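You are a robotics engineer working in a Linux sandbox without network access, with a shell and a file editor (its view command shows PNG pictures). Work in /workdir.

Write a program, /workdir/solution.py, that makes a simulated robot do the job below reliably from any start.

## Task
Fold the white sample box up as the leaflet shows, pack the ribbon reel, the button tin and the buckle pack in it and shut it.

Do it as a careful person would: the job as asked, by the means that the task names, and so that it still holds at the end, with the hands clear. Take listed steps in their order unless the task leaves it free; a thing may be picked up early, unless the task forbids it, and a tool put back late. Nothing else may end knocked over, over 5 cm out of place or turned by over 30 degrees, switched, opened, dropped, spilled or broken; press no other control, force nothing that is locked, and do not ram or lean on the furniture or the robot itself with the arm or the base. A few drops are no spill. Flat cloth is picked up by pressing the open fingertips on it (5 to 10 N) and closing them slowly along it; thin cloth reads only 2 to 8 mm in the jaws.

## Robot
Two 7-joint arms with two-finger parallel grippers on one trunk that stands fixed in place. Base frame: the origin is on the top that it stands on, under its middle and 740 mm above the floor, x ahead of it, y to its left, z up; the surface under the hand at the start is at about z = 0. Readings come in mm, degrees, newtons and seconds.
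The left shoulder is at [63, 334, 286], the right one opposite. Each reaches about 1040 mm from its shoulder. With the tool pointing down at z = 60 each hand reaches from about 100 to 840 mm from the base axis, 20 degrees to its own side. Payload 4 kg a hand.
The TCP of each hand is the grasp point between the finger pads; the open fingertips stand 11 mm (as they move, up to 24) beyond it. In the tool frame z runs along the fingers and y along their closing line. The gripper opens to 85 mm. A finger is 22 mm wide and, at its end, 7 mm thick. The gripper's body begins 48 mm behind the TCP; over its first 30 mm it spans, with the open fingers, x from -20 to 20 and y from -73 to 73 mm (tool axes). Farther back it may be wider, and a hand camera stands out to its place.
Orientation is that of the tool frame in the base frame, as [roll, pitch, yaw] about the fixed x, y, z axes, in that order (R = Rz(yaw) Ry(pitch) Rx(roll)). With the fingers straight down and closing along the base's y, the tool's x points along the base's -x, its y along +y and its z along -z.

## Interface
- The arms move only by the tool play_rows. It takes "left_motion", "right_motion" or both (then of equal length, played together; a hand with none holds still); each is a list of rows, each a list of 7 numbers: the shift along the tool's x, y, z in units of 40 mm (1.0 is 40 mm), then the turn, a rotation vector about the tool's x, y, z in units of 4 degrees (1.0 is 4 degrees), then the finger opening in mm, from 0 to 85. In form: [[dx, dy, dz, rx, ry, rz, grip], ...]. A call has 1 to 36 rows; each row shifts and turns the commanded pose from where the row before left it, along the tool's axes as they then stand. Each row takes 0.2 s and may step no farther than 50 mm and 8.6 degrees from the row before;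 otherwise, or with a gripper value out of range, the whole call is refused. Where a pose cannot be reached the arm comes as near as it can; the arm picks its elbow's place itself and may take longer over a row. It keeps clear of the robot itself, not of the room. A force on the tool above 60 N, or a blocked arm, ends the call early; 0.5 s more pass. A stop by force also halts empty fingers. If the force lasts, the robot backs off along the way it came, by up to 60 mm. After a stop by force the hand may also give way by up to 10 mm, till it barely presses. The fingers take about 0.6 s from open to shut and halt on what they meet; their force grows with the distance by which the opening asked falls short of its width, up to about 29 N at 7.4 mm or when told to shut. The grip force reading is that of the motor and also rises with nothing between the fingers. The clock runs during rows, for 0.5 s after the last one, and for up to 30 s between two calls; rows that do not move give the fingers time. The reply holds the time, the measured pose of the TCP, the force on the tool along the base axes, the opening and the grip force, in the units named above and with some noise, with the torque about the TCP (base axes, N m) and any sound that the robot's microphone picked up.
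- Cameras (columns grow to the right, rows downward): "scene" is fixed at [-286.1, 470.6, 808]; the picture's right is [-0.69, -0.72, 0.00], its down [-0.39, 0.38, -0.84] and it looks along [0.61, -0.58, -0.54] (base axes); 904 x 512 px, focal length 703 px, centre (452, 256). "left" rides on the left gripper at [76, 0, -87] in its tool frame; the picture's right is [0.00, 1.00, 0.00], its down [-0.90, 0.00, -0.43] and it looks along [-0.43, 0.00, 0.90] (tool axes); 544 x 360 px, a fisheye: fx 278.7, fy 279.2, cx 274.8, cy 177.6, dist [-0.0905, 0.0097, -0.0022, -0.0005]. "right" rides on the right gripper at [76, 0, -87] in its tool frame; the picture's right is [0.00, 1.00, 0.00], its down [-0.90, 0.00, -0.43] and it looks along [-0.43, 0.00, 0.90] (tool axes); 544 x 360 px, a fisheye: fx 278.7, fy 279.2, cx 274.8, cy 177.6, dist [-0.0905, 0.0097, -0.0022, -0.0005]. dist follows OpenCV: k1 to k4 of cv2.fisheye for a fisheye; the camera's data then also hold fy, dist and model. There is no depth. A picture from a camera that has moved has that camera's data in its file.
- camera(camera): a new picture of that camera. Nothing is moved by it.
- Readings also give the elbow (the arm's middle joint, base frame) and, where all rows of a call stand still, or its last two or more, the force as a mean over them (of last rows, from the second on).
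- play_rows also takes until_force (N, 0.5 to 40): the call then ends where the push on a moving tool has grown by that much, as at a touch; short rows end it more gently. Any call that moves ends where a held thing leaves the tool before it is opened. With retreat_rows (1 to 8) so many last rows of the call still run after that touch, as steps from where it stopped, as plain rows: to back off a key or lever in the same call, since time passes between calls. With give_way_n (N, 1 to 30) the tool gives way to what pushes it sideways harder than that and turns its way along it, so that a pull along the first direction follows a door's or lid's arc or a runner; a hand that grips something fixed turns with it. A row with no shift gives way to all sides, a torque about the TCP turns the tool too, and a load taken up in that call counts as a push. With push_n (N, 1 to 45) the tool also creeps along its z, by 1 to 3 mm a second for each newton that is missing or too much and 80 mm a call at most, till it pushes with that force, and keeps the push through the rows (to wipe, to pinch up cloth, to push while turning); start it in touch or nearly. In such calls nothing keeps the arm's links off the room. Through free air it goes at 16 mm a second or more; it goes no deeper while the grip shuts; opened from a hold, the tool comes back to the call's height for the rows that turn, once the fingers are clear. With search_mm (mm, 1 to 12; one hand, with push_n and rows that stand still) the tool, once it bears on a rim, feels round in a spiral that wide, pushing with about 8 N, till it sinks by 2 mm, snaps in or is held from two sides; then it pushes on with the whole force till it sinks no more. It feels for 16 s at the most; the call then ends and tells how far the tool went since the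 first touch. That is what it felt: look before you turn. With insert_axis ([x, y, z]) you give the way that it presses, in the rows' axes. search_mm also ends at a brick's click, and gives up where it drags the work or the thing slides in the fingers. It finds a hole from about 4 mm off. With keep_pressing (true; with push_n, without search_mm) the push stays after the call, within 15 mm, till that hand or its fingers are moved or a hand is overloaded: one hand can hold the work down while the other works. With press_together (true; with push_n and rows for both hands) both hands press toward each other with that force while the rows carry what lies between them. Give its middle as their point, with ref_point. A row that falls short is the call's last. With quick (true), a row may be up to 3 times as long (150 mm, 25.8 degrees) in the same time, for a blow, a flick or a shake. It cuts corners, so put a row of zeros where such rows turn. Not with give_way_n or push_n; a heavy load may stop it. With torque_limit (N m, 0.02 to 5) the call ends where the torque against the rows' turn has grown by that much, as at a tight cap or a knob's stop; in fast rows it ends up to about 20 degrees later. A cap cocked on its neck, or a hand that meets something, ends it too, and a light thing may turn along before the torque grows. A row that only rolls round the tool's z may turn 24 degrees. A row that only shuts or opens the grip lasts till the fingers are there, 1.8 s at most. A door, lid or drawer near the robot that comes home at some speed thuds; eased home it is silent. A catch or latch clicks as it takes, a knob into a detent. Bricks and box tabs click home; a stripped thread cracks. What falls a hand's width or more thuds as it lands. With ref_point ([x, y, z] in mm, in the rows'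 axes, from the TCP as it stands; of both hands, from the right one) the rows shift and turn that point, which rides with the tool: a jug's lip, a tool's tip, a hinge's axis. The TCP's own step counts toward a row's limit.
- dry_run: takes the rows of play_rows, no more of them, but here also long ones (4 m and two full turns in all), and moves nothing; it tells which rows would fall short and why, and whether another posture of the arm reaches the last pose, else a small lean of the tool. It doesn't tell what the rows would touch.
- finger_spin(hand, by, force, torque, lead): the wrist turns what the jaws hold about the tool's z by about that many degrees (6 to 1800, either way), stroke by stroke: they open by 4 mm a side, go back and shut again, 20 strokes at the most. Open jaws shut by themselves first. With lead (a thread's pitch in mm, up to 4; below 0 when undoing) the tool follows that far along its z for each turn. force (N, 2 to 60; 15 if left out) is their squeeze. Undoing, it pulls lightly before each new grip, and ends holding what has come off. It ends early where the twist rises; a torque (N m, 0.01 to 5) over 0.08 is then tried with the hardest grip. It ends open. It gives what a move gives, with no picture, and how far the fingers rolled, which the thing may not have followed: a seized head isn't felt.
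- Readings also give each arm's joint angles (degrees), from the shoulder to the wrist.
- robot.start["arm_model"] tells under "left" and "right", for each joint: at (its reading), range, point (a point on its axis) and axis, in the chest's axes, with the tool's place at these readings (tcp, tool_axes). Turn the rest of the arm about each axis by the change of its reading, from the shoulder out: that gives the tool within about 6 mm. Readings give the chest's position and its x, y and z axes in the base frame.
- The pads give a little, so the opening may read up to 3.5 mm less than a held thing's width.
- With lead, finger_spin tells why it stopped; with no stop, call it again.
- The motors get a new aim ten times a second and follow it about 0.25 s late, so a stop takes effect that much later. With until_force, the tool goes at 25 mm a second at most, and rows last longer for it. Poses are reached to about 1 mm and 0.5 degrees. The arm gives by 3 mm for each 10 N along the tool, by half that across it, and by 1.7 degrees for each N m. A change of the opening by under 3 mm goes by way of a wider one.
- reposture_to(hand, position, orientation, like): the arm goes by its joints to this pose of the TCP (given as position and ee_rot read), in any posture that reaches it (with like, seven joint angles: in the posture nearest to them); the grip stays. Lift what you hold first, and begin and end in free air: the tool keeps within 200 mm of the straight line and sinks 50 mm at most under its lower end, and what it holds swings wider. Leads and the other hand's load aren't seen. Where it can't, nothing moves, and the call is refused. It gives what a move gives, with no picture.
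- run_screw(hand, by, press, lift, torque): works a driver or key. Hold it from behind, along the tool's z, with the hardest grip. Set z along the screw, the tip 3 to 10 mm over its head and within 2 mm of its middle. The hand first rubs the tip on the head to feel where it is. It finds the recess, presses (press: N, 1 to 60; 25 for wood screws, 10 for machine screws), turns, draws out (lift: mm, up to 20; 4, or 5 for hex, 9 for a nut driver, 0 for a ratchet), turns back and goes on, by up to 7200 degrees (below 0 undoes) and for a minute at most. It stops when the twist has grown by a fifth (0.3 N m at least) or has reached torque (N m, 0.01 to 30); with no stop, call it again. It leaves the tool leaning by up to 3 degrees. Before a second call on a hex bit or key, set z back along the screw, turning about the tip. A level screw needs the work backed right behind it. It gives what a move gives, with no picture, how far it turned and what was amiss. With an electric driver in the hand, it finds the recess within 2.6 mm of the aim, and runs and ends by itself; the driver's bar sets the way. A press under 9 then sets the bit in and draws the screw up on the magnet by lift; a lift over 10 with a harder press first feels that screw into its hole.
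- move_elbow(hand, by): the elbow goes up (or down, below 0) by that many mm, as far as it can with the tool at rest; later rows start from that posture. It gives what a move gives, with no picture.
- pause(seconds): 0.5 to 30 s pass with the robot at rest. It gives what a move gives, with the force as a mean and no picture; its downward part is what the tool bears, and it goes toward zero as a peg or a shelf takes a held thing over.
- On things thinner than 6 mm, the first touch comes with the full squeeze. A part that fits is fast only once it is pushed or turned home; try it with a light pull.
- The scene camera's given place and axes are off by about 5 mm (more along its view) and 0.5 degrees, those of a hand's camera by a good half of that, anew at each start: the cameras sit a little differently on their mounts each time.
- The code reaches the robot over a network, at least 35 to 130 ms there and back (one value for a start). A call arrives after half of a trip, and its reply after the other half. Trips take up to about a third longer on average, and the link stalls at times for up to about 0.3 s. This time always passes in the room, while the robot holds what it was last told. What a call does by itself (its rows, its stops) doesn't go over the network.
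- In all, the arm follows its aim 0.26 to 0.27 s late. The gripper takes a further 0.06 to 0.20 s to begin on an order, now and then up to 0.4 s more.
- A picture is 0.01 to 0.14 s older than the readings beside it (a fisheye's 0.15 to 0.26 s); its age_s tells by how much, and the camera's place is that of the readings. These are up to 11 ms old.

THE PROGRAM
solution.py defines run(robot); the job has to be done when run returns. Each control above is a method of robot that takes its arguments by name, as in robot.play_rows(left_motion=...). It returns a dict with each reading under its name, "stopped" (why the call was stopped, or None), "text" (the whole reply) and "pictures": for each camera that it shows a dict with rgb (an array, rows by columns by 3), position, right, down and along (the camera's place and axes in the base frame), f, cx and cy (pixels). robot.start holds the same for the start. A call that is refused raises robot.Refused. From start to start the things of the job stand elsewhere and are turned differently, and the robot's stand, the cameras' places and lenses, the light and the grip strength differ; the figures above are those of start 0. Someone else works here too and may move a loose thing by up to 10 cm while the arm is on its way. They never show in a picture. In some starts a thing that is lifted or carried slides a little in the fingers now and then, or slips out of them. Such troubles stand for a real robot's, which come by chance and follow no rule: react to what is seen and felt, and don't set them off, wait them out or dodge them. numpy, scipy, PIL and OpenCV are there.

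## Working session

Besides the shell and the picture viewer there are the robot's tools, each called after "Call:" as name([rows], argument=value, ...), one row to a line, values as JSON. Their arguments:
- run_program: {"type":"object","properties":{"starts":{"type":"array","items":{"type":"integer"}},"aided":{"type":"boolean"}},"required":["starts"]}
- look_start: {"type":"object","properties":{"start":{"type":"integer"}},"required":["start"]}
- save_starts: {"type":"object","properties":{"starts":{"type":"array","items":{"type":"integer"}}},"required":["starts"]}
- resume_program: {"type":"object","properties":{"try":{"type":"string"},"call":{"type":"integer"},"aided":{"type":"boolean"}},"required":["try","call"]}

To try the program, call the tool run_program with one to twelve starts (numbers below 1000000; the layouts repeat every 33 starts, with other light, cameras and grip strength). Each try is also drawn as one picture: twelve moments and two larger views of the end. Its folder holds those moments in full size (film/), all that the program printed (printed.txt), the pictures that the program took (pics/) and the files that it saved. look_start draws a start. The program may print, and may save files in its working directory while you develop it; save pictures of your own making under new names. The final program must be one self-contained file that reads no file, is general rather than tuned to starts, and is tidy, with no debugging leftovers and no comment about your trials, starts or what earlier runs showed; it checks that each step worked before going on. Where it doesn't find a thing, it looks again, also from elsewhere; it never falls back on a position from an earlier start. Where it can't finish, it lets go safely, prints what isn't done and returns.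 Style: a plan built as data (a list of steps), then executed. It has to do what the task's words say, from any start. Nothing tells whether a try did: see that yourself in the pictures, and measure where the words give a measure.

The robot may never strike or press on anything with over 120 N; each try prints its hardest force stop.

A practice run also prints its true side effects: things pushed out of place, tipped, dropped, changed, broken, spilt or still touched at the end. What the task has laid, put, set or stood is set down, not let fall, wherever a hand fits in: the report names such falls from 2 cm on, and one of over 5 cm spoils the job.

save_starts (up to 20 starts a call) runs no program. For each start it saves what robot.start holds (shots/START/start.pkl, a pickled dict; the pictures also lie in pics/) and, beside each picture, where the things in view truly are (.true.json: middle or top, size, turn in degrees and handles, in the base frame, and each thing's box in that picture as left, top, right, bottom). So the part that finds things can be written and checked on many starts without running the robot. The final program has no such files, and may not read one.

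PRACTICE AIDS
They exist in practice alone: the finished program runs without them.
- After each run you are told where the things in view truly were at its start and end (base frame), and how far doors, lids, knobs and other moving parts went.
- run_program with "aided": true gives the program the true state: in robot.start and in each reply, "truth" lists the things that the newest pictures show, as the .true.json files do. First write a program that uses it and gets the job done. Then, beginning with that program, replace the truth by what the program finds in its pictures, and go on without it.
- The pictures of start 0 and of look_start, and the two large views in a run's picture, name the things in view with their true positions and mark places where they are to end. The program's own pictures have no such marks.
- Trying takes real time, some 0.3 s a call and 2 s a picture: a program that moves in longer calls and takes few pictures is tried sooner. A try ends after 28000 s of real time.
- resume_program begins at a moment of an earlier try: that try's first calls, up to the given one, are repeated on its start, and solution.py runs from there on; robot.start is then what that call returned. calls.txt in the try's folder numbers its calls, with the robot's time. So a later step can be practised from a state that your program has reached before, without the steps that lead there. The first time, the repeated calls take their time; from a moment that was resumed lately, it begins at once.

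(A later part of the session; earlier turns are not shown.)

View /workdir/pics/leaf1.png

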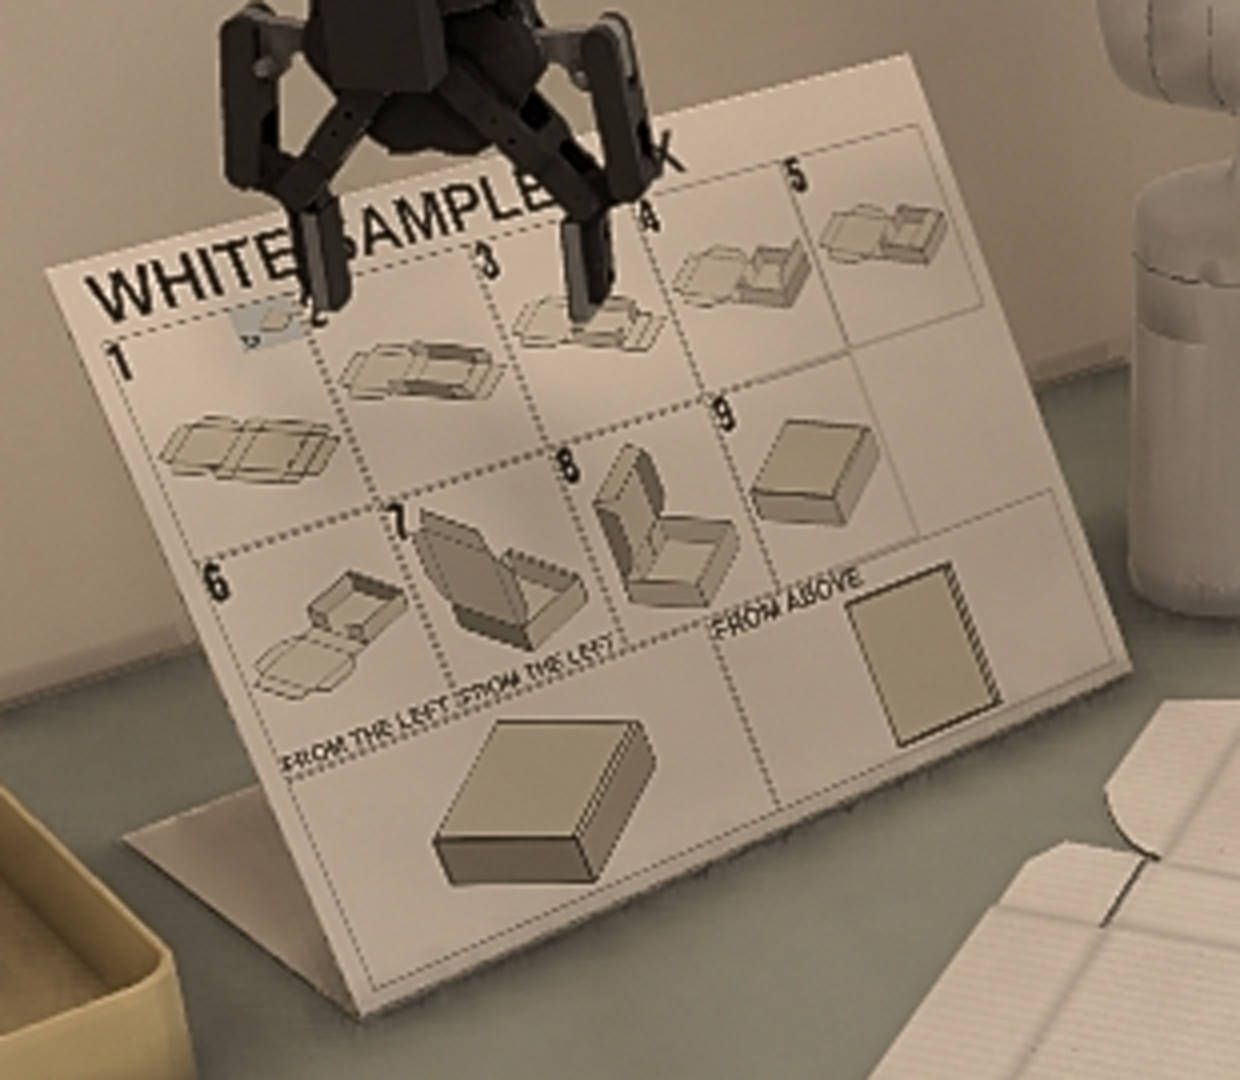

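```bash
cd /workdir; python3 -c "
import json,glob,os,pickle
for s in sorted(int(x) for x in os.listdir('shots')):
    T={}
    for c in ['scene','left','right']:
        for t in json.load(open(f'shots/{s}/pics/000_{c}.true.json'))['things']:
            T[t['name']]=t
    d=pickle.load(open(f'shots/{s}/start.pkl','rb'))
    g=lambda n:(tuple(int(x) for x in T[n]['centre'][:2]),int(T[n]['yaw'])) if n in T else None
    print(s,'box',g('white sample box'),'tin',g('button tin'),'leaf',g('sample box leaflet'),'L',[int(x) for x in d['left_position']],[int(x) for x in d['left_ee_rot']],'R',[int(x) for x in d['right_position']],'cam',d['pictures']['scene']['position'].astype(int),d['pictures']['scene']['f'])
"; python3 -c "
import cv2, numpy as np, os
S=sorted(int(x) for x in os.listdir('shots'))
ims=[cv2.putText(cv2.resize(cv2.imread(f'shots/{s}/pics/000_scene.png'),(602,341),interpolation=cv2.INTER_AREA),str(s),(10,30),0,1,(0,0,255),2) for s in S]
for k in range(2,4):
    a=ims[k*9:k*9+9]
    cv2.imwrite(f'pics/sheet{k}.png',np.vstack([np.hstack(a[i*3:i*3+3]) for i in range(3)]))
"
```

```text
0 box ((462, -267), 12) tin ((735, -559), 44) leaf ((281, -534), 152) L [541, -43, 315] [180, 0, -180] R [421, -498, 311] cam [-286  470  808] 703.4
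1 box ((501, -284), 76) tin ((740, -553), -23) leaf ((270, -575), 139) L [543, 0, 289] [180, 0, -180] R [413, -591, 274] cam [1373 -281  635] 703.4
2 box ((184, 99), -10) tin ((168, -160), 81) leaf None L [447, 108, 327] [180, 0, 180] R [449, -306, 327] cam [ 332 -180 1057] 496.5
3 box ((295, 423), 140) tin ((602, 596), -120) leaf ((533, 176), -138) L [393, 487, 287] [180, 0, 180] R [375, 30, 261] cam [ 575 1661 1184] 703.4
4 box ((331, 439), 144) tin ((618, 661), -131) leaf ((545, 176), -145) L [469, 580, 317] [-180, 0, 180] R [375, 30, 240] cam [ 494 1213  691] 703.4
5 box ((321, 434), 105) tin ((538, 637), -135) leaf ((553, 112), -121) L [409, 631, 331] [180, 0, -180] R [375, 28, 326] cam [-427  126 1112] 703.4
6 box ((327, 454), 103) tin ((604, 650), -124) leaf ((531, 201), -137) L [394, 527, 342] [-180, 0, -180] R [376, 10, 307] cam [ 555 1334 1031] 703.4
7 box ((299, 420), 130) tin ((659, 639), 29) leaf ((549, 117), -123) L [426, 459, 299] [-180, 0, 180] R [373, 44, 232] cam [-489   82 1032] 652.9
9 box ((162, -147), -165) tin ((174, 157), 105) leaf ((522, -162), -110) L [424, 176, 324] [-180, 0, -180] R [432, -156, 258] cam [-54 463 852] 636.8
10 box ((124, 124), 118) tin ((294, 375), 23) leaf ((380, -97), -147) L [384, 567, 320] [180, 0, -180] R [375, 20, 330] cam [-958   27  787] 703.4
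11 box ((168, 135), 9) tin ((188, -155), 114) leaf None L [442, 125, 255] [180, 0, 180] R [429, -163, 334] cam [280 696 828] 534.8
12 box ((374, 369), 115) tin ((667, 654), -127) leaf ((607, 181), -121) L [382, 497, 336] [180, 0, -180] R [375, 10, 304] cam [ 268 1098  761] 703.4
13 box ((216, 144), 11) tin ((152, -152), 86) leaf None L [438, 137, 339] [-180, 0, -180] R [374, -266, 329] cam [ 699 -357  743] 695.4
14 box ((40, -162), 5) tin ((170, -585), 158) leaf None L [375, -19, 265] [-180, 0, -180] R [62, -677, 321] cam [ 1093 -1131  1339] 703.4
15 box ((342, 368), 135) tin ((574, 658), 21) leaf ((543, 127), -119) L [437, 623, 308] [-180, 0, 180] R [375, 11, 294] cam [ 259 1164  690] 626.6
16 box ((106, 166), -10) tin ((150, -132), 99) leaf None L [486, 243, 250] [180, 0, 180] R [430, -160, 298] cam [  52 -495  849] 703.4
17 box ((267, -305), 11) tin ((238, -720), 32) leaf None L [541, -42, 286] [180, 0, 180] R [64, -802, 308] cam [ 467 -535 1093] 549.3
18 box ((198, -115), -179) tin ((172, 155), -100) leaf ((472, -141), -97) L [497, 219, 275] [-180, 0, 180] R [442, -124, 281] cam [-58 419 899] 565.3
19 box ((265, 145), -5) tin ((133, -173), -110) leaf None L [450, 91, 277] [-180, 0, -180] R [469, -415, 241] cam [ 608 1049 1514] 703.4
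20 box ((322, 443), 119) tin ((552, 639), -150) leaf ((547, 159), -120) L [374, 573, 321] [180, 0, 180] R [376, 2, 247] cam [ 233 1377  953] 703.4
21 box ((439, -273), 64) tin ((709, -474), 139) leaf ((265, -572), 117) L [543, -1, 337] [-180, 0, -180] R [433, -615, 301] cam [ 965 -926  671] 644.8
22 box ((120, 161), 176) tin ((235, 547), -165) leaf ((502, 124), -110) L [451, 601, 238] [-180, 0, -180] R [374, 38, 308] cam [-868 -389 1347] 703.4
23 box ((242, 109), 16) tin ((165, -185), 87) leaf None L [376, 0, 265] [180, 0, 180] R [391, -427, 341] cam [ 634  974 1524] 703.4
24 box ((313, 445), 142) tin ((665, 643), 49) leaf ((580, 182), -131) L [423, 621, 288] [180, 0, -180] R [376, 0, 248] cam [ 452 1501 1428] 703.4
25 box ((504, -284), 29) tin ((673, -490), 125) leaf ((249, -569), 148) L [542, -31, 327] [180, 0, 180] R [405, -469, 339] cam [1100 -302  765] 621.5
26 box ((288, 441), 121) tin ((566, 668), 48) leaf ((529, 180), -131) L [495, 566, 237] [180, 0, -180] R [375, 21, 283] cam [ 243 1144  756] 658.4
27 box ((447, -323), 69) tin ((846, -498), 54) leaf ((263, -600), 137) L [542, -29, 308] [-180, 0, -180] R [476, -518, 262] cam [1935 -640 1234] 703.4
28 box ((499, -244), 6) tin ((716, -570), 122) leaf ((278, -593), 136) L [375, -20, 264] [-180, 0, 180] R [428, -458, 339] cam [1129 -285  863] 590.4
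29 box ((521, -331), 11) tin ((745, -510), -46) leaf ((279, -523), 118) L [374, -34, 273] [-180, 0, 180] R [407, -437, 331] cam [1109 -823  711] 658.1
30 box ((214, 146), 10) tin ((149, -204), 88) leaf None L [446, 109, 259] [180, 0, -180] R [461, -287, 320] cam [ 656 -241  925] 608.2
31 box ((111, 131), 128) tin ((381, 402), 110) leaf ((339, -110), -130) L [447, 576, 328] [-180, 0, 180] R [371, 63, 289] cam [-502 -103  748] 473.6
32 box ((577, -276), 34) tin ((741, -506), 130) leaf ((311, -511), 153) L [541, -48, 296] [-180, 0, -180] R [422, -622, 263] cam [1094 -428  827] 598.9
33 box ((462, -267), 12) tin ((735, -559), 44) leaf ((281, -534), 152) L [543, -18, 315] [-180, 0, 180] R [297, -454, 259] cam [1162 -222  878] 703.4
34 box ((501, -284), 76) tin ((740, -553), -23) leaf ((270, -576), 139) L [373, -47, 269] [180, 0, 180] R [415, -444, 307] cam [1087 -440  940] 658.9
35 box ((184, 99), -10) tin ((168, -160), 81) leaf None L [453, 76, 316] [180, 0, 180] R [444, -312, 317] cam [ 297 -273 1028] 584.4
36 box ((295, 423), 140) tin ((602, 596), -120) leaf ((533, 175), -138) L [440, 565, 296] [-180, 0, 180] R [374, 35, 301] cam [ 364 1074  743] 702.3
41 box ((313, 459), 122) tin ((551, 602), -140) leaf ((487, 147), -140) L [359, 532, 339] [-180, 0, -180] R [369, 74, 320] cam [ 574 1660 1226] 703.4
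```

View /workdir/pics/sheet2.png

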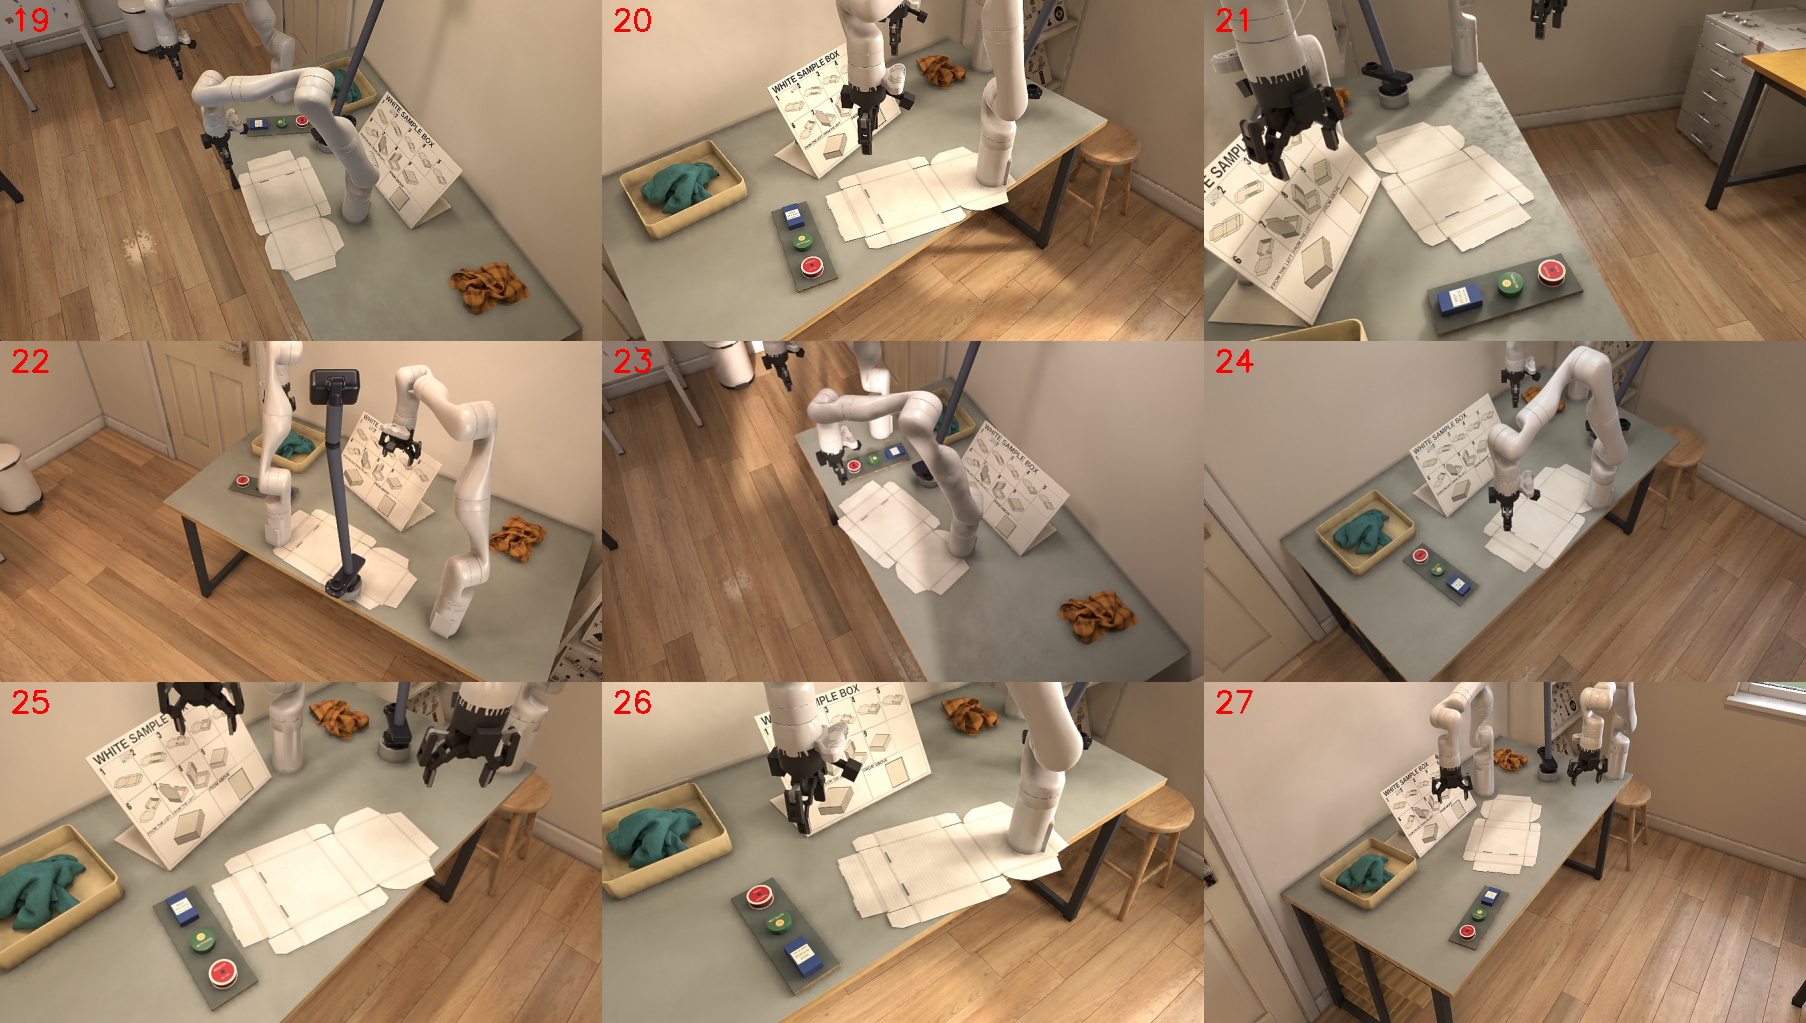

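```bash
mkdir -p /workdir/dev && cd /workdir && cat > dev/lib0.py <<'EOF'
import numpy as np, cv2, json, pickle, time
from scipy.spatial.transform import Rotation as Rot

def rpy(a): return Rot.from_euler('xyz', a, degrees=True).as_matrix()
def unit(v):
    v=np.asarray(v,float); return v/np.linalg.norm(v)
def rot(axis,deg): return Rot.from_rotvec(unit(axis)*np.radians(deg)).as_matrix()
CAM_P=np.array([76.,0,-87]); CAM_R=np.array([[0,1,0],[-0.9025,0,-0.4307],[-0.4307,0,0.9025]]).T

class Bot:
    def __init__(s,robot):
        s.r=robot; s.last=robot.start; s.grip={h:float(min(85,robot.start[h+'_finger_gap'])) for h in ('left','right')}
        s.n=0
    def pose(s,h): return np.array(s.last[h+'_position'],float), rpy(s.last[h+'_ee_rot'])
    def rows(s,p,R,p1,R1,g,step=40,ang=7,n=None):
        rv=Rot.from_matrix(R.T@R1).as_rotvec()
        if n is None: n=max(1,int(np.ceil(max(np.linalg.norm(p1-p)/step,np.degrees(np.linalg.norm(rv))/ang))))
        out=[];Rc=R
        for i in range(n):
            out.append([*(Rc.T@(p1-p)/n/40),*(np.degrees(rv)/n/4),g])
            Rc=Rc@Rot.from_rotvec(rv/n).as_matrix()
        return [[float(x) for x in r] for r in out]
    def play(s,h,rows,**k):
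        for i in range(0,len(rows),36):
            s.last=s.r.play_rows(**{h+'_motion':rows[i:i+36]},**k); s.n+=1
            if s.last['stopped']: print('STOP',s.last['stopped']); break
        return s.last
    def go(s,h,p1,R1=None,g=None,step=40,ang=7,**k):
        p,R=s.pose(h)
        if R1 is None: R1=R
        if g is not None: s.grip[h]=g
        r=s.play(h,s.rows(p,R,np.array(p1,float),R1,s.grip[h],step,ang),**k)
        p2,R2=s.pose(h)
        print(h,'go',np.round(p1,1),'err',np.round(p2-p1,1),round(float(np.degrees(Rot.from_matrix(R2.T@R1).magnitude())),1),'F',r[h+'_contact_force'],'gap',r[h+'_finger_gap'])
        return r
    def look(s,h,eye,at,up):
        a=unit(np.array(at,float)-eye); r=unit(np.cross(a,up)); d=np.cross(a,r)
        Rc=np.array([r,d,a]).T; R=Rc@CAM_R.T
        u,_,vt=np.linalg.svd(R); R=u@vt
        return np.array(eye,float)-R@CAM_P,R
EOF
cat > dev/e1.py <<'EOF'
def run(robot):
    b=Bot(robot)
    print(robot.start.keys())
    for t in robot.start['truth'] if isinstance(robot.start['truth'],list) else robot.start['truth'].items(): print(t)
    c=np.array([270,-575,133.]); ax=np.array([np.cos(np.radians(139)),np.sin(np.radians(139)),0]); nrm=np.array([ax[1],-ax[0],0])
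    c=c+nrm*29
    n=unit(nrm*0.89+np.array([0,0,0.45])); upv=unit(np.array([0,0,0.89])-nrm*0.45)
    h='left'
    b.go(h,[543,-100,400])
    b.go('right',[620,-640,420])
    v=unit(n+upv*0.5)
    for k,(du,dv,dist) in enumerate([(0,0,300),(-120,60,190),(0,60,190),(120,60,190)]):
        at=c+ax*du+upv*dv
        # camera upside down, so that the fingers are above
        p,R=b.look(h,at+v*dist,at,-np.array([0,0,1.]))
        print(p,R)
        print(robot.dry_run(left_motion=b.rows(*b.pose(h),p,R,85)[:36])['text'])
        try:
            b.last=robot.reposture_to(hand=h,position=p.tolist(),orientation=Rot.from_matrix(R).as_euler('xyz',degrees=True).tolist())
            print(b.last['text'])
        except robot.Refused as e: print('refused',e)
        r=robot.camera(camera=h)
        print(r.keys(), r['text'])
EOF
cat dev/lib0.py dev/e1.py > solution.py
```

```text
(no output)
```

Call:
run_program(starts=[1], aided=true)

```text
start 1: the program ran to its end; ended at 5 s after 14 calls; force stops 0; side effects: none; picture: runs/003_start1/film.png
truly, at the start (base frame, mm): white sample box middle [501.0, -284.0, 2.0], turned 76.0 degrees; ribbon reel middle [707.0, -631.0, 19.0], turned -23.0 degrees; white sample box inside top [499.0, -284.0, 3.0], turned 76.0 degrees; button tin middle [740.0, -553.0, 18.0], turned -23.0 degrees; buckle pack middle [779.0, -462.0, 18.0], turned -23.0 degrees; sample box leaflet middle [270.0, -575.0, 133.0], turned 139.0 degrees; white sample box right side middle [530.0, -166.0, 2.0], turned to 0.0 degrees (shut 90.0, open 0.0); white sample box left side middle [471.0, -403.0, 2.0], turned to 0.0 degrees (shut 90.0, open 0.0); white sample box right back ear middle [422.0, -139.0, 2.0], turned to 0.0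 degrees (shut 90.0, open 0.0); white sample box left back ear middle [363.0, -376.0, 2.0], turned to 0.0 degrees (shut 90.0, open 0.0); white sample box right front ear middle [639.0, -193.0, 2.0], turned to -0.0 degrees (shut 90.0, open 0.0); white sample box left front ear middle [581.0, -430.0, 2.0], turned to -0.0 degrees (shut 90.0, open 0.0); white sample box right lid wing middle [312.0, -122.0, 2.0], turned to 0.0 degrees (shut 90.0, open 0.0); teal t-shirt middle [549.0, -871.0, 36.0]; sample basket middle [552.0, -862.0, 30.0], turned 135.0 degrees; white sample box left lid wing middle [258.0, -339.0, 2.0], turned to 0.0 degrees (shut 90.0, open 0.0)
truly, at the end (base frame, mm): white sample box middle [501.0, -284.0, 2.0], turned 76.0 degrees; ribbon reel middle [707.0, -631.0, 19.0], turned -23.0 degrees; white sample box inside top [499.0, -284.0, 3.0], turned 76.0 degrees; button tin middle [740.0, -553.0, 18.0], turned -23.0 degrees; buckle pack middle [779.0, -462.0, 18.0], turned -23.0 degrees; white sample box right side middle [530.0, -166.0, 2.0], turned to 0.0 degrees (shut 90.0, open 0.0); white sample box right back ear middle [422.0, -139.0, 2.0], turned to 0.0 degrees (shut 90.0, open 0.0); white sample box right front ear middle [639.0, -193.0, 2.0], turned to -0.0 degrees (shut 90.0, open 0.0); trimmings board middle [744.0, -543.0, 5.0], turned -23.0 degrees; teal t-shirt middle [549.0, -871.0, 36.0]; white sample box right lid wing middle [312.0, -122.0, 2.0], turned to 0.0 degrees (shut 90.0, open 0.0); white sample box back wall middle [392.0, -257.0, 2.0], turned to -0.0 degrees (shut 90.0, open 0.0); white sample box left front ear middle [581.0, -430.0, 2.0], turned to -0.0 degrees (shut 90.0, open 0.0); sample box leaflet middle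 [270.0, -575.0, 133.0], turned 139.0 degrees; white sample box front wall middle [610.0, -311.0, 2.0], turned to -0.0 degrees (shut 90.0, open 0.0); sample basket middle [552.0, -862.0, 30.0], turned 135.0 degrees
truly, parts that move: white sample box right side turns from 90 (shut) to 0 (open) degrees: 0 at the start, 0 to 0 on the way, 0 at the end; white sample box left side turns from 90 (shut) to 0 (open) degrees: 0 at the start, 0 to 0 on the way, 0 at the end; white sample box right back ear turns from 90 (shut) to 0 (open) degrees: 0 at the start, 0 to 0 on the way, 0 at the end; white sample box left back ear turns from 90 (shut) to 0 (open) degrees: 0 at the start, 0 to 0 on the way, 0 at the end; white sample box right front ear turns from 90 (shut) to 0 (open) degrees: -0 at the start, -0 to -0 on the way, -0 at the end; white sample box left front ear turns from 90 (shut) to 0 (open) degrees: -0 at the start, -0 to -0 on the way, -0 at the end; white sample box right lid wing turns from 90 (shut) to 0 (open) degrees: 0 at the start, 0 to 0 on the way, 0 at the end; white sample box left lid wing turns from 90 (shut) to 0 (open) degrees: 0 at the start, 0 to 0 on the way, 0 at the end
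ox left lid wing', 'centre': [258.0, -339.0, 2.0], 'handles': [[243.0, -351.0, 2.0]], 'moves': 'turns', 'axis': [-0.97, 0.24, 0.0], 'pivot': [266.0, -321.0, 2.0], 'now': 0.0, 'shut_open': [90.0, 0.0]}
left go [ 543 -100  400] err [ -0.4  33.  -37.6] 0.0 F [-0.1, 0.4, 0.6] gap 85.4
right go [ 620 -640  420] err [-38.1   9.2 -27.3] 0.1 F [0.2, 0.0, 0.3] gap 84.9
[ 346.49186567 -487.00617432  303.06570684] [[ 6.43783498e-01  7.54709580e-01 -1.26318078e-01]
 [ 7.40588198e-01 -6.56059029e-01 -1.45312326e-01]
 [-1.92540720e-01  2.57604309e-17 -9.81288984e-01]]
left hand would fall short: row 2, 3, 4, 6, 7, 8, 9, 10, 11, 12, 13, 14, 15, 16, 17, 18, 19 (row 2: joint 6 at its end (1 is at the shoulder); short by 24.0 mm and 6.0 degrees; no clear posture reaches the last pose from here)
refused it found no way there; nothing moved
dict_keys(['stopped', 'text', 'taken', 'truth', 'pictures']) taken
[ 376.25483032 -635.67817049  268.31539704] [[ 6.43783498e-01  7.54709580e-01 -1.26318078e-01]
 [ 7.40588198e-01 -6.56059029e-01 -1.45312326e-01]
 [-1.92540720e-01  1.16632067e-16 -9.81288984e-01]]
left hand would fall short: row 1, 2, 3, 4, 5, 6, 7, 8, 9, 10, 11, 12, 13, 14, 15, 16, 17, 18, 19 (row 1: joint 6 at its end (1 is at the shoulder); short by 23.0 mm and 5.0 degrees; no clear posture reaches the last pose from here)
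refused it found no way there; nothing moved
dict_keys(['stopped', 'text', 'taken', 'truth', 'pictures']) taken
[ 285.6896807  -556.95108701  268.31539704] [[ 6.43783498e-01  7.54709580e-01 -1.26318078e-01]
 [ 7.40588198e-01 -6.56059029e-01 -1.45312326e-01]
 [-1.92540720e-01  1.16632067e-16 -9.81288984e-01]]
left hand would fall short: row 5, 6, 7, 8, 9, 10, 11, 12, 13, 14, 15, 16, 17, 18, 19 (row 5: joint 3, 4, 5, 6 at its end (1 is at the shoulder); short by 29.0 mm and 7.0 degrees; no clear posture reaches the last pose from here)
refused it found no way there; nothing moved
dict_keys(['stopped', 'text', 'taken', 'truth', 'pictures']) taken
[ 195.12453107 -478.22400353  268.31539704] [[ 6.43783498e-01  7.54709580e-01 -1.26318078e-01]
 [ 7.40588198e-01 -6.56059029e-01 -1.45312326e-01]
 [-1.92540720e-01  1.16632067e-16 -9.81288984e-01]]
left hand would fall short: row 10, 11, 12, 13, 14, 15, 16, 17, 18, 19 (row 10: joint 7 at its end (1 is at the shoulder); short by 15.0 mm and 4.0 degrees; no clear posture reaches the last pose from here)
refused it found no way there; nothing moved
dict_keys(['stopped', 'text', 'taken', 'truth', 'pictures']) taken
```

```bash
cd /workdir && cat runs/003_start1/printed.txt | head -30 | cut -c1-330; ls runs/003_start1 runs/003_start1/*/; cat runs/003_start1/calls.txt | cut -c1-200; python3 -c "
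import pickle,numpy as np
np.set_printoptions(precision=3,suppress=True)
from scipy.spatial.transform import Rotation as Rot
for s in [0,3,14]:
  d=pickle.load(open(f'shots/{s}/start.pkl','rb'))
  for h in ['left','right']:
    m=d['arm_model'][h]
    P=np.array(m['point']);A=np.array(m['axis']);t=np.array(m['tcp']);T=np.array(m['tool_axes']).T
    # bring to zero
    for j in range(7):
        R=Rot.from_rotvec(A[j]/np.linalg.norm(A[j])*np.radians(-m['at'][j])).as_matrix()
        for k in range(j+1,7):
            P[k]=P[j]+R@(P[k]-P[j]);A[k]=R@A[k]
        t=P[j]+R@(t-P[j]);T=R@T
    print(s,h,m['at']);print(np.hstack([P,A]));print(t,T.ravel())
"
```

```text
dict_keys(['stopped', 'text', 'clock', 'left_position', 'left_ee_rot', 'left_contact_force', 'left_moment', 'left_finger_gap', 'left_grip_force', 'left_joint angles', 'left_elbow', 'right_position', 'right_ee_rot', 'right_contact_force', 'right_moment', 'right_finger_gap', 'right_grip_force', 'right_joint angles', 'right_elbow',
{'name': 'white sample box', 'centre': [501.0, -284.0, 2.0], 'size': [193.0, 173.0, 3.0], 'yaw': 76.0, 'tilt': 0, 'foot_top_z': [0.0, 3.0]}
{'name': 'ribbon reel', 'centre': [707.0, -631.0, 19.0], 'size': [52.0, 52.0, 19.0], 'yaw': -23.0, 'tilt': 0, 'foot_top_z': [9.0, 28.0]}
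{'name': 'white sample box inside', 'top': [499.0, -284.0, 3.0], 'size': [166.0, 136.0], 'yaw': 76.0}
{'name': 'button tin', 'centre': [740.0, -553.0, 18.0], 'size': [50.0, 50.0, 18.0], 'yaw': -23.0, 'tilt': 0, 'foot_top_z': [9.0, 27.0]}
{'name': 'buckle pack', 'centre': [779.0, -462.0, 18.0], 'size': [42.0, 75.0, 18.0], 'yaw': -23.0, 'tilt': 0, 'foot_top_z': [9.0, 27.0]}
{'name': 'sample box leaflet', 'centre': [270.0, -575.0, 133.0], 'size': [420.0, 193.0, 265.0], 'yaw': 139.0, 'tilt': 0, 'foot_top_z': [0.0, 265.0]}
{'name': 'white sample box right side', 'centre': [530.0, -166.0, 2.0], 'moves': 'turns', 'axis': [0.97, -0.24, 0.0], 'pivot': [524.0, -191.0, 2.0], 'now': 0.0, 'shut_open': [90.0, 0.0]}
{'name': 'white sample box left side', 'centre': [471.0, -403.0, 2.0], 'moves': 'turns', 'axis': [-0.97, 0.24, 0.0], 'pivot': [478.0, -378.0, 2.0], 'now': 0.0, 'shut_open': [90.0, 0.0]}
{'name': 'white sample box right back ear', 'centre': [422.0, -139.0, 2.0], 'handles': [[399.0, -138.0, 2.0]], 'moves': 'turns', 'axis': [0.24, 0.97, 0.0], 'pivot': [450.0, -145.0, 2.0], 'now': 0.0, 'shut_open': [90.0, 0.0]}
{'name': 'white sample box left back ear', 'centre': [363.0, -376.0, 2.0], 'handles': [[344.0, -361.0, 2.0]], 'moves': 'turns', 'axis': [0.24, 0.97, 0.0], 'pivot': [391.0, -383.0, 2.0], 'now': 0.0, 'shut_open': [90.0, 0.0]}
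{'name': 'white sample box right front ear', 'centre': [639.0, -193.0, 2.0], 'handles': [[660.0, -203.0, 2.0]], 'moves': 'turns', 'axis': [-0.24, -0.97, 0.0], 'pivot': [611.0, -185.0, 2.0], 'now': -0.0, 'shut_open': [90.0, 0.0]}
{'name': 'white sample box left front ear', 'centre': [581.0, -430.0, 2.0], 'handles': [[605.0, -425.0, 2.0]], 'moves': 'turns', 'axis': [-0.24, -0.97, 0.0], 'pivot': [552.0, -423.0, 2.0], 'now': -0.0, 'shut_open': [90.0, 0.0]}
{'name': 'white sample box right lid wing', 'centre': [312.0, -122.0, 2.0], 'handles': [[304.0, -105.0, 2.0]], 'moves': 'turns', 'axis': [0.97, -0.24, 0.0], 'pivot': [310.0, -142.0, 2.0], 'now': 0.0, 'shut_open': [90.0, 0.0]}
{'name': 'teal t-shirt', 'centre': [549.0, -871.0, 36.0], 'corners': [[585.0, -768.0, 15.0], [440.0, -841.0, 11.0], [556.0, -991.0, 7.0], [640.0, -889.0, 7.0]], 'top_z': 107.0}
{'name': 'sample basket', 'centre': [552.0, -862.0, 30.0], 'size': [270.0, 250.0, 60.0], 'yaw': 135.0, 'tilt': 0, 'foot_top_z': [0.0, 60.0]}
{'name': 'white sample box left lid wing', 'centre': [258.0, -339.0, 2.0], 'handles': [[243.0, -351.0, 2.0]], 'moves': 'turns', 'axis': [-0.97, 0.24, 0.0], 'pivot': [266.0, -321.0, 2.0], 'now': 0.0, 'shut_open': [90.0, 0.0]}
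left go [ 543 -100  400] err [ -0.4  33.  -37.6] 0.0 F [-0.1, 0.4, 0.6] gap 85.4
right go [ 620 -640  420] err [-38.1   9.2 -27.3] 0.1 F [0.2, 0.0, 0.3] gap 84.9
[ 346.49186567 -487.00617432  303.06570684] [[ 6.43783498e-01  7.54709580e-01 -1.26318078e-01]
 [ 7.40588198e-01 -6.56059029e-01 -1.45312326e-01]
 [-1.92540720e-01  2.57604309e-17 -9.81288984e-01]]
left hand would fall short: row 2, 3, 4, 6, 7, 8, 9, 10, 11, 12, 13, 14, 15, 16, 17, 18, 19 (row 2: joint 6 at its end (1 is at the shoulder); short by 24.0 mm and 6.0 degrees; no clear posture reaches the last pose from here)
refused it found no way there; nothing moved
dict_keys(['stopped', 'text', 'taken', 'truth', 'pictures']) taken
[ 376.25483032 -635.67817049  268.31539704] [[ 6.43783498e-01  7.54709580e-01 -1.26318078e-01]
 [ 7.40588198e-01 -6.56059029e-01 -1.45312326e-01]
 [-1.92540720e-01  1.16632067e-16 -9.81288984e-01]]
left hand would fall short: row 1, 2, 3, 4, 5, 6, 7, 8, 9, 10, 11, 12, 13, 14, 15, 16, 17, 18, 19 (row 1: joint 6 at its end (1 is at the shoulder); short by 23.0 mm and 5.0 degrees; no clear posture reaches the last pose from here)
refused it found no way there; nothing moved
runs/003_start1:
calls.txt
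film
film.png
pics
printed.txt
solution.py

runs/003_start1/film/:
00_0s.png
01_0s.png
02_0s.png
03_5s.png
04_5s.png
05_5s.png
06_5s.png
07_5s.png
08_5s.png
09_5s.png
10_5s.png
11_5s.png

runs/003_start1/pics/:
000_left.json
000_left.png
000_right.json
000_right.png
000_scene.json
000_scene.png
005_left.json
005_left.png
008_left.json
008_left.png
011_left.json
011_left.png
015_left.json
015_left.png
1 1.6 s play_rows
2 4.1 s play_rows
3 4.4 s dry_run
4 4.5 s camera
5 4.6 s dry_run
6 4.7 s camera
7 4.8 s dry_run
8 5.0 s camera
9 5.1 s dry_run
10 5.2 s camera
0 left [36.05, 45.33, -5.31, 37.0, 3.8, 97.77, 140.71]
[[  60.     330.    -128.3      0.       0.      -1.   ]
 [  60.057  335.36     0.       0.       1.       0.   ]
 [  60.01   341.802  210.33     0.       0.       1.   ]
 [  59.99   335.377  420.796   -0.       1.      -0.   ]
 [  60.009  329.007  629.215   -0.       0.       1.   ]
 [  60.039  328.783  735.126   -0.       1.      -0.   ]
 [  60.071  328.664  902.626    0.       0.       1.   ]]
[  60.076  328.656 1044.626] [-1.  0.  0. -0. -1.  0.  0.  0.  1.]
0 right [11.53, 15.55, 48.28, 92.25, -11.83, 77.43, -141.69]
[[  60.    -330.    -128.3      0.       0.       1.   ]
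 [  60.018 -335.413    0.      -0.       1.       0.   ]
 [  59.994 -341.71   210.395   -0.      -0.      -1.   ]
 [  60.023 -335.379  420.768   -0.       1.      -0.   ]
 [  60.012 -329.     629.199   -0.      -0.      -1.   ]
 [  60.027 -328.791  735.11    -0.       1.      -0.   ]
 [  59.978 -328.513  902.611   -0.      -0.      -1.   ]]
[  59.912 -328.434 1044.611] [-1.  0.  0. -0. -1.  0.  0.  0.  1.]
3 left [3.89, 10.54, 35.37, 100.18, -6.42, 71.31, -146.91]
[[  60.     330.    -128.3      0.       0.      -1.   ]
 [  60.033  335.415    0.       0.       1.       0.   ]
 [  59.997  341.741  210.444    0.       0.       1.   ]
 [  60.059  335.38   420.776    0.       1.       0.   ]
 [  60.064  328.968  629.199    0.      -0.       1.   ]
 [  60.029  328.809  735.044    0.       1.       0.   ]
 [  59.975  328.661  902.544   -0.      -0.       1.   ]]
[  59.98   328.66  1044.544] [-1. -0. -0.  0. -1. -0. -0. -0.  1.]
3 right [47.74, 25.28, -1.52, 82.36, 0.68, 72.36, 130.67]
[[  60.    -330.    -128.3      0.       0.       1.   ]
 [  60.026 -335.381   -0.       0.       1.       0.   ]
 [  59.972 -341.732  210.43    -0.      -0.      -1.   ]
 [  59.999 -335.334  420.817   -0.       1.      -0.   ]
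 [  60.033 -328.996  629.275   -0.       0.      -1.   ]
 [  60.036 -328.824  735.245   -0.       1.      -0.   ]
 [  60.117 -328.597  902.645   -0.      -0.      -1.   ]]
[  60.205 -328.576 1044.745] [-1. -0.  0.  0. -1.  0.  0.  0.  1.]
14 left [43.12, 24.34, -7.0, 83.41, 3.03, 72.42, 129.6]
[[  60.     330.    -128.3      0.       0.      -1.   ]
 [  60.035  335.376   -0.      -0.       1.       0.   ]
 [  59.986  341.722  210.379    0.       0.       1.   ]
 [  60.016  335.38   420.773   -0.       1.       0.   ]
 [  60.022  328.977  629.235    0.       0.       1.   ]
 [  60.063  328.801  735.131   -0.       1.      -0.   ]
 [  60.089  328.644  902.531    0.      -0.       1.   ]]
[  60.099  328.641 1044.631] [-1.  0.  0. -0. -1. -0.  0. -0.  1.]
14 right [-79.71, 5.43, 11.27, 98.16, -1.09, 76.52, -88.82]
[[  60.    -330.    -128.3      0.       0.       1.   ]
 [  60.037 -335.393    0.       0.       1.       0.   ]
 [  60.008 -341.747  210.442   -0.       0.      -1.   ]
 [  60.018 -335.404  420.804   -0.       1.       0.   ]
 [  60.011 -329.021  629.186   -0.       0.      -1.   ]
 [  60.107 -328.795  735.146    0.       1.      -0.   ]
 [  60.099 -328.677  902.546   -0.      -0.      -1.   ]]
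[  60.118 -328.661 1044.646] [-1.  0.  0. -0. -1.  0.  0.  0.  1.]
```

```bash
cd /workdir && cat > dev/kin.py <<'EOF'
def skew(a): return np.array([[0,-a[2],a[1]],[a[2],0,-a[0]],[-a[1],a[0],0.]])
def rotvec(R):
    w=np.array([R[2,1]-R[1,2],R[0,2]-R[2,0],R[1,0]-R[0,1]])/2; s=np.linalg.norm(w); c=(np.trace(R)-1)/2
    if s<1e-6: return w if c>0 else Rot.from_matrix(R).as_rotvec()
    return w/s*np.arctan2(s,c)
class Arm:
    def __init__(s,start,h):
        m=start['arm_model'][h]; C=np.array(start['chest axes'],float).T; c=np.array(start['chest position'],float)
        s.P=np.array(m['point'])@C.T+c; s.A=np.array([unit(a) for a in np.array(m['axis'])@C.T])
        s.t=C@np.array(m['tcp'])+c; u,_,vt=np.linalg.svd(C@np.array(m['tool_axes']).T); s.T=u@vt
        s.q0=np.array(m['at']); s.lo,s.hi=np.array(m['range']).T
        s.K=[skew(a) for a in s.A]; s.K2=[k@k for k in s.K]
    def fk(s,q):
        d=np.radians(q-s.q0); R=np.eye(3); o=np.zeros(3); P=np.empty((7,3)); A=np.empty((7,3))
        for j in range(7):
            P[j]=R@s.P[j]+o; A[j]=R@s.A[j]
            R=R@(np.eye(3)+np.sin(d[j])*s.K[j]+(1-np.cos(d[j]))*s.K2[j]); o=P[j]-R@s.P[j]
        return R@s.t+o,R@s.T,P,A
    def ik(s,p,R,q,margin=3,it=60):
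        q=np.clip(np.array(q,float),s.lo+margin,s.hi-margin)
        for i in range(it):
            t,T,P,A=s.fk(q); e=np.r_[p-t,200*rotvec(R@T.T)]
            if np.linalg.norm(e)<0.3: break
            J=np.vstack([np.cross(A,t-P).T,200*A.T])
            for k in range(2):
                dq=np.degrees(J.T@np.linalg.solve(J@J.T+100*np.eye(6),e))
                blocked=((q>=s.hi-margin)&(dq>0))|((q<=s.lo+margin)&(dq<0))
                if not blocked.any(): break
                J[:,blocked]=0
            dq*=min(1,20/max(1e-9,abs(dq).max())); q=np.clip(q+dq,s.lo+margin,s.hi-margin)
        return q,np.linalg.norm(e)
    def solve(s,p,R,n=12,seed=0):
        rs=np.random.RandomState(seed); out=[]
        for k in range(n):
            az=np.degrees(np.arctan2(*(p-s.P[0])[1::-1]))*np.sign(s.A[0][2])
            q,e=s.ik(p,R,[az+rs.uniform(-30,30),rs.uniform(0,50),rs.uniform(-30,30),90,rs.uniform(-30,30),60,rs.uniform(-170,170)])
            if e<1: out.append(q)
        return out
EOF
cat > dev/e1.py <<'EOF'
def run(robot):
    b=Bot(robot)
    arm={h:Arm(robot.start,h) for h in ('left','right')}
    def rep(h,p,R):
        S=arm[h].solve(np.array(p,float),R); print(len(S),'solutions')
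        if not S: return False
        q=min(S,key=lambda q:abs(q[2])+abs(q[4]))
        try:
            b.last=robot.reposture_to(hand=h,position=list(map(float,p)),orientation=Rot.from_matrix(R).as_euler('xyz',degrees=True).tolist(),like=q.tolist())
            print(np.round(q),b.last[h+'_joint angles'],b.last[h+'_position'],p,b.last['clock'],b.last['stopped']); return True
        except robot.Refused as e: print('refused',e)
    c=np.array([270,-575,133.]); ax=np.array([np.cos(np.radians(139)),np.sin(np.radians(139)),0]); nrm=np.array([ax[1],-ax[0],0])
    c=c+nrm*29
    n=unit(nrm*0.89+np.array([0,0,0.45])); upv=unit(np.array([0,0,0.89])-nrm*0.45)
    h='right'
    b.go(h,[560,-480,330])
    v=unit(n+upv*0.45)
    for k,(du,dv,dist) in enumerate([(0,0,330),(-120,70,220),(0,70,220),(120,70,220)]):
        at=c+ax*du+upv*dv
        p,R=b.look(h,at+v*dist,at,-np.array([0,0,1.]))
        if rep(h,p,R): r=robot.camera(camera=h)
    bc=np.array([501,-284,0.]); ex=np.array([np.cos(np.radians(76)),np.sin(np.radians(76)),0]); ey=np.array([-ex[1],ex[0],0])
    for at,z in [(bc+ey*70,380),(bc-ey*70,250),(bc+ey*60,250),(bc+ey*230,250)]:
        p,R=b.look(h,at+[0,0,z],at,-ey)
        if rep(h,p,R): r=robot.camera(camera=h)
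    print(b.last['text'])
EOF
cat dev/lib0.py dev/kin.py dev/e1.py > solution.py
```

```text
(no output)
```

Call:
run_program(starts=[1])

```text
start 1: the program ran to its end; ended at 32 s after 15 calls; force stops 0; side effects: none; picture: runs/004_start1/film.png
truly, at the start (base frame, mm): white sample box middle [501.0, -284.0, 2.0], turned 76.0 degrees; ribbon reel middle [707.0, -631.0, 19.0], turned -23.0 degrees; white sample box inside top [499.0, -284.0, 3.0], turned 76.0 degrees; button tin middle [740.0, -553.0, 18.0], turned -23.0 degrees; buckle pack middle [779.0, -462.0, 18.0], turned -23.0 degrees; sample box leaflet middle [270.0, -575.0, 133.0], turned 139.0 degrees; white sample box right side middle [530.0, -166.0, 2.0], turned to 0.0 degrees (shut 90.0, open 0.0); white sample box left side middle [471.0, -403.0, 2.0], turned to 0.0 degrees (shut 90.0, open 0.0); white sample box right back ear middle [422.0, -139.0, 2.0], turned to 0.0 degrees (shut 90.0, open 0.0); white sample box left back ear middle [363.0, -376.0, 2.0], turned to 0.0 degrees (shut 90.0, open 0.0); white sample box right front ear middle [639.0, -193.0, 2.0], turned to -0.0 degrees (shut 90.0, open 0.0); white sample box left front ear middle [581.0, -430.0, 2.0], turned to -0.0 degrees (shut 90.0, open 0.0); white sample box right lid wing middle [312.0, -122.0, 2.0], turned to 0.0 degrees (shut 90.0, open 0.0); teal t-shirt middle [549.0, -871.0, 36.0]; sample basket middle [552.0, -862.0, 30.0], turned 135.0 degrees; white sample box left lid wing middle [258.0, -339.0, 2.0], turned to 0.0 degrees (shut 90.0, open 0.0)
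truly, at the end (base frame, mm): white sample box middle [501.0, -284.0, 2.0], turned 76.0 degrees; ribbon reel middle [707.0, -631.0, 19.0], turned -23.0 degrees; white sample box inside top [499.0, -284.0, 3.0], turned 76.0 degrees; button tin middle [740.0, -553.0, 18.0], turned -23.0 degrees; buckle pack middle [779.0, -462.0, 18.0], turned -23.0 degrees; white sample box back wall middle [392.0, -257.0, 2.0], turned to -0.0 degrees (shut 90.0, open 0.0); white sample box right back ear middle [422.0, -139.0, 2.0], turned to 0.0 degrees (shut 90.0, open 0.0); white sample box left back ear middle [363.0, -376.0, 2.0], turned to 0.0 degrees (shut 90.0, open 0.0); white sample box lid middle [288.0, -232.0, 2.0], turned to 0.0 degrees (shut 90.0, open 0.0); white sample box right side middle [530.0, -166.0, 2.0], turned to 0.0 degrees (shut 90.0, open 0.0); white sample box left side middle [471.0, -403.0, 2.0], turned to 0.0 degrees (shut 90.0, open 0.0); white sample box right lid wing middle [312.0, -122.0, 2.0], turned to 0.0 degrees (shut 90.0, open 0.0); white sample box left lid wing middle [258.0, -339.0, 2.0], turned to 0.0 degrees (shut 90.0, open 0.0); white sample box front wall middle [610.0, -311.0, 2.0], turned to -0.0 degrees (shut 90.0, open 0.0); white sample box lid flap middle [188.0, -207.0, 2.0], turned to 0.0 degrees (shut 90.0, open 0.0); white sample box wall top middle [638.0, -318.0, 2.0], turned to -0.0 degrees (shut 90.0, open 0.0)
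truly, parts that move: white sample box right side turns from 90 (shut) to 0 (open) degrees: 0 at the start, 0 to 0 on the way, 0 at the end; white sample box left side turns from 90 (shut) to 0 (open) degrees: 0 at the start, 0 to 0 on the way, 0 at the end; white sample box right back ear turns from 90 (shut) to 0 (open) degrees: 0 at the start, 0 to 0 on the way, 0 at the end; white sample box left back ear turns from 90 (shut) to 0 (open) degrees: 0 at the start, 0 to 0 on the way, 0 at the end; white sample box right front ear turns from 90 (shut) to 0 (open) degrees: -0 at the start, -0 to -0 on the way, -0 at the end; white sample box left front ear turns from 90 (shut) to 0 (open) degrees: -0 at the start, -0 to -0 on the way, -0 at the end; white sample box right lid wing turns from 90 (shut) to 0 (open) degrees: 0 at the start, 0 to 0 on the way, 0 at the end; white sample box left lid wing turns from 90 (shut) to 0 (open) degrees: 0 at the start, 0 to 0 on the way, 0 at the end
right go [ 560 -480  330] err [-1.  -2.   1.3] 0.1 F [-0.9, 0.1, -0.2] gap 84.9
9 solutions
[-14.   8.   0.  97.  12.  82.  60.] [-16.9, 7.7, -4.1, 97.0, 12.7, 81.8, 59.4] [363.5, -467.5, 322.6] [ 363.36713416 -467.59339859  322.68272816] 14.9 None
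7 solutions
[-30.  19.   4.  86.  12.  77.  80.] [-30.7, 19.6, 2.8, 85.4, 12.7, 77.3, 79.3] [387.7, -622.8, 299.6] [ 387.84324567 -622.34722358  299.60551893] 16.9 None
7 solutions
[-29.   4.   1. 105.  14.  74.  74.] [-28.2, 3.9, 1.3, 105.5, 13.7, 73.7, 74.5] [296.9, -543.7, 300.2] [ 297.27809604 -543.6201401   299.60551893] 18.7 None
12 solutions
[-29. -12.  -5. 120.  12.  76.  70.] [-30.1, -12.3, -5.7, 120.0, 12.1, 76.3, 70.3] [206.5, -464.6, 299.7] [ 206.71294642 -464.89305662  299.60551893] 20.3 None
12 solutions
[ 27.  -5.   2. 125.  24.  42. -55.] [19.4, -4.5, -5.6, 124.4, 23.2, 42.3, -53.8] [403.0, -259.0, 269.1] [ 402.88470138 -259.53710855  268.74978616] 27.4 None
12 solutions
[ 30.  25.  25. 121.  -2.  13. -21.] [29.0, 24.6, 23.8, 120.2, -0.1, 13.6, -22.9] [538.9, -292.9, 138.8] [ 538.72610305 -293.40617393  138.74978616] 29.9 None
12 solutions
[ 65.  17.  50. 140.   3.   7. -35.] [63.9, 16.8, 49.2, 139.8, 6.1, 7.1, -38.0] [412.9, -262.2, 138.4] [ 412.58765864 -261.9563275   138.74978616] 32.4 None
0 solutions
clock: 32.4
left_position: [543.3, -1.0, 288.9]
left_ee_rot: [180.0, 0.0, -180.0]
left_contact_force: [0.4, -0.8, -0.6]
left_moment: [0.0, 0.03, 0.05]
left_finger_gap: 85.4
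left_grip_force: 0.0
left_joint angles: [28.9, 41.0, -13.1, 51.0, 8.5, 88.7, 140.9]
left_elbow: [300.3, 202.5, 604.2]
right_position: [412.9, -262.2, 138.4]
right_ee_rot: [179.9, -25.5, -13.7]
right_contact_force: [-0.2, -1.0, 0.0]
right_moment: [0.01, 0.0, -0.02]
right_finger_gap: 84.9
right_grip_force: 0.1
right_joint angles: [63.9, 16.8, 49.2, 139.8, 6.1, 7.1, -38.0]
right_elbow: [117.5, -216.8, 687.8]
chest position: [0.1, -0.0, 285.9]
chest axes: [[1.0, 0.0, 0.0], [0.0, 1.0, 0.0], [0.0, 0.0, 1.0]]
```

```bash
cd /workdir && ls runs/004_start1/pics; cat > dev/vis.py <<'EOF'
import numpy as np, cv2, json
def load(path):
    c=json.load(open(path+'.json')); c['rgb']=cv2.imread(path+'.png')[...,::-1]
    for k in ('position','right','down','along'): c[k]=np.array(c[k])
    return c
def project(c,X):
    d=np.asarray(X,float)-c['position']; x,y,z=d@c['right'],d@c['down'],d@c['along']
    if 'dist' in c:
        r=np.hypot(x,y)+1e-9; t=np.arctan2(r,z); k=c['dist']; t2=t*t
        s=t*(1+t2*(k[0]+t2*(k[1]+t2*(k[2]+t2*k[3]))))/r
        return np.stack([c['cx']+c['f']*x*s,c['cy']+c['fy']*y*s],-1)
    return np.stack([c['cx']+c['f']*x/z,c['cy']+c['f']*y/z],-1)
def plane(c,o,ex,ey,xr,yr,res):
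    xs=np.arange(xr[0],xr[1],res); ys=np.arange(yr[1],yr[0],-res)
    X=o+xs[None,:,None]*ex+ys[:,None,None]*ey
    uv=project(c,X).astype(np.float32)
    return cv2.remap(np.ascontiguousarray(c['rgb']),uv[...,0],uv[...,1],cv2.INTER_CUBIC)
EOF
python3 -c "
import sys; sys.path.insert(0,'dev')
from vis import *
import glob
F=sorted(glob.glob('runs/004_start1/pics/*_right.png'))[1:]
c=np.array([270,-575,133.]); ax=np.array([np.cos(np.radians(139)),np.sin(np.radians(139)),0]); nrm=np.array([ax[1],-ax[0],0])
c=c+nrm*29; upv=np.array([0,0,0.89])-nrm*0.456
ims=[plane(load(f[:-4]),c,ax,upv,xr,(-60,140),0.25) for f,xr in zip(F[1:4],[(-220,-60),(-60,60),(60,220)])]
cv2.imwrite('pics/leaf2.png',np.hstack(ims)[...,::-1])
"
```

```text
000_left.json
000_left.png
000_right.json
000_right.png
000_scene.json
000_scene.png
004_right.json
004_right.png
006_right.json
006_right.png
008_right.json
008_right.png
011_right.json
011_right.png
014_right.json
014_right.png
016_right.json
016_right.png
018_right.json
018_right.png
```

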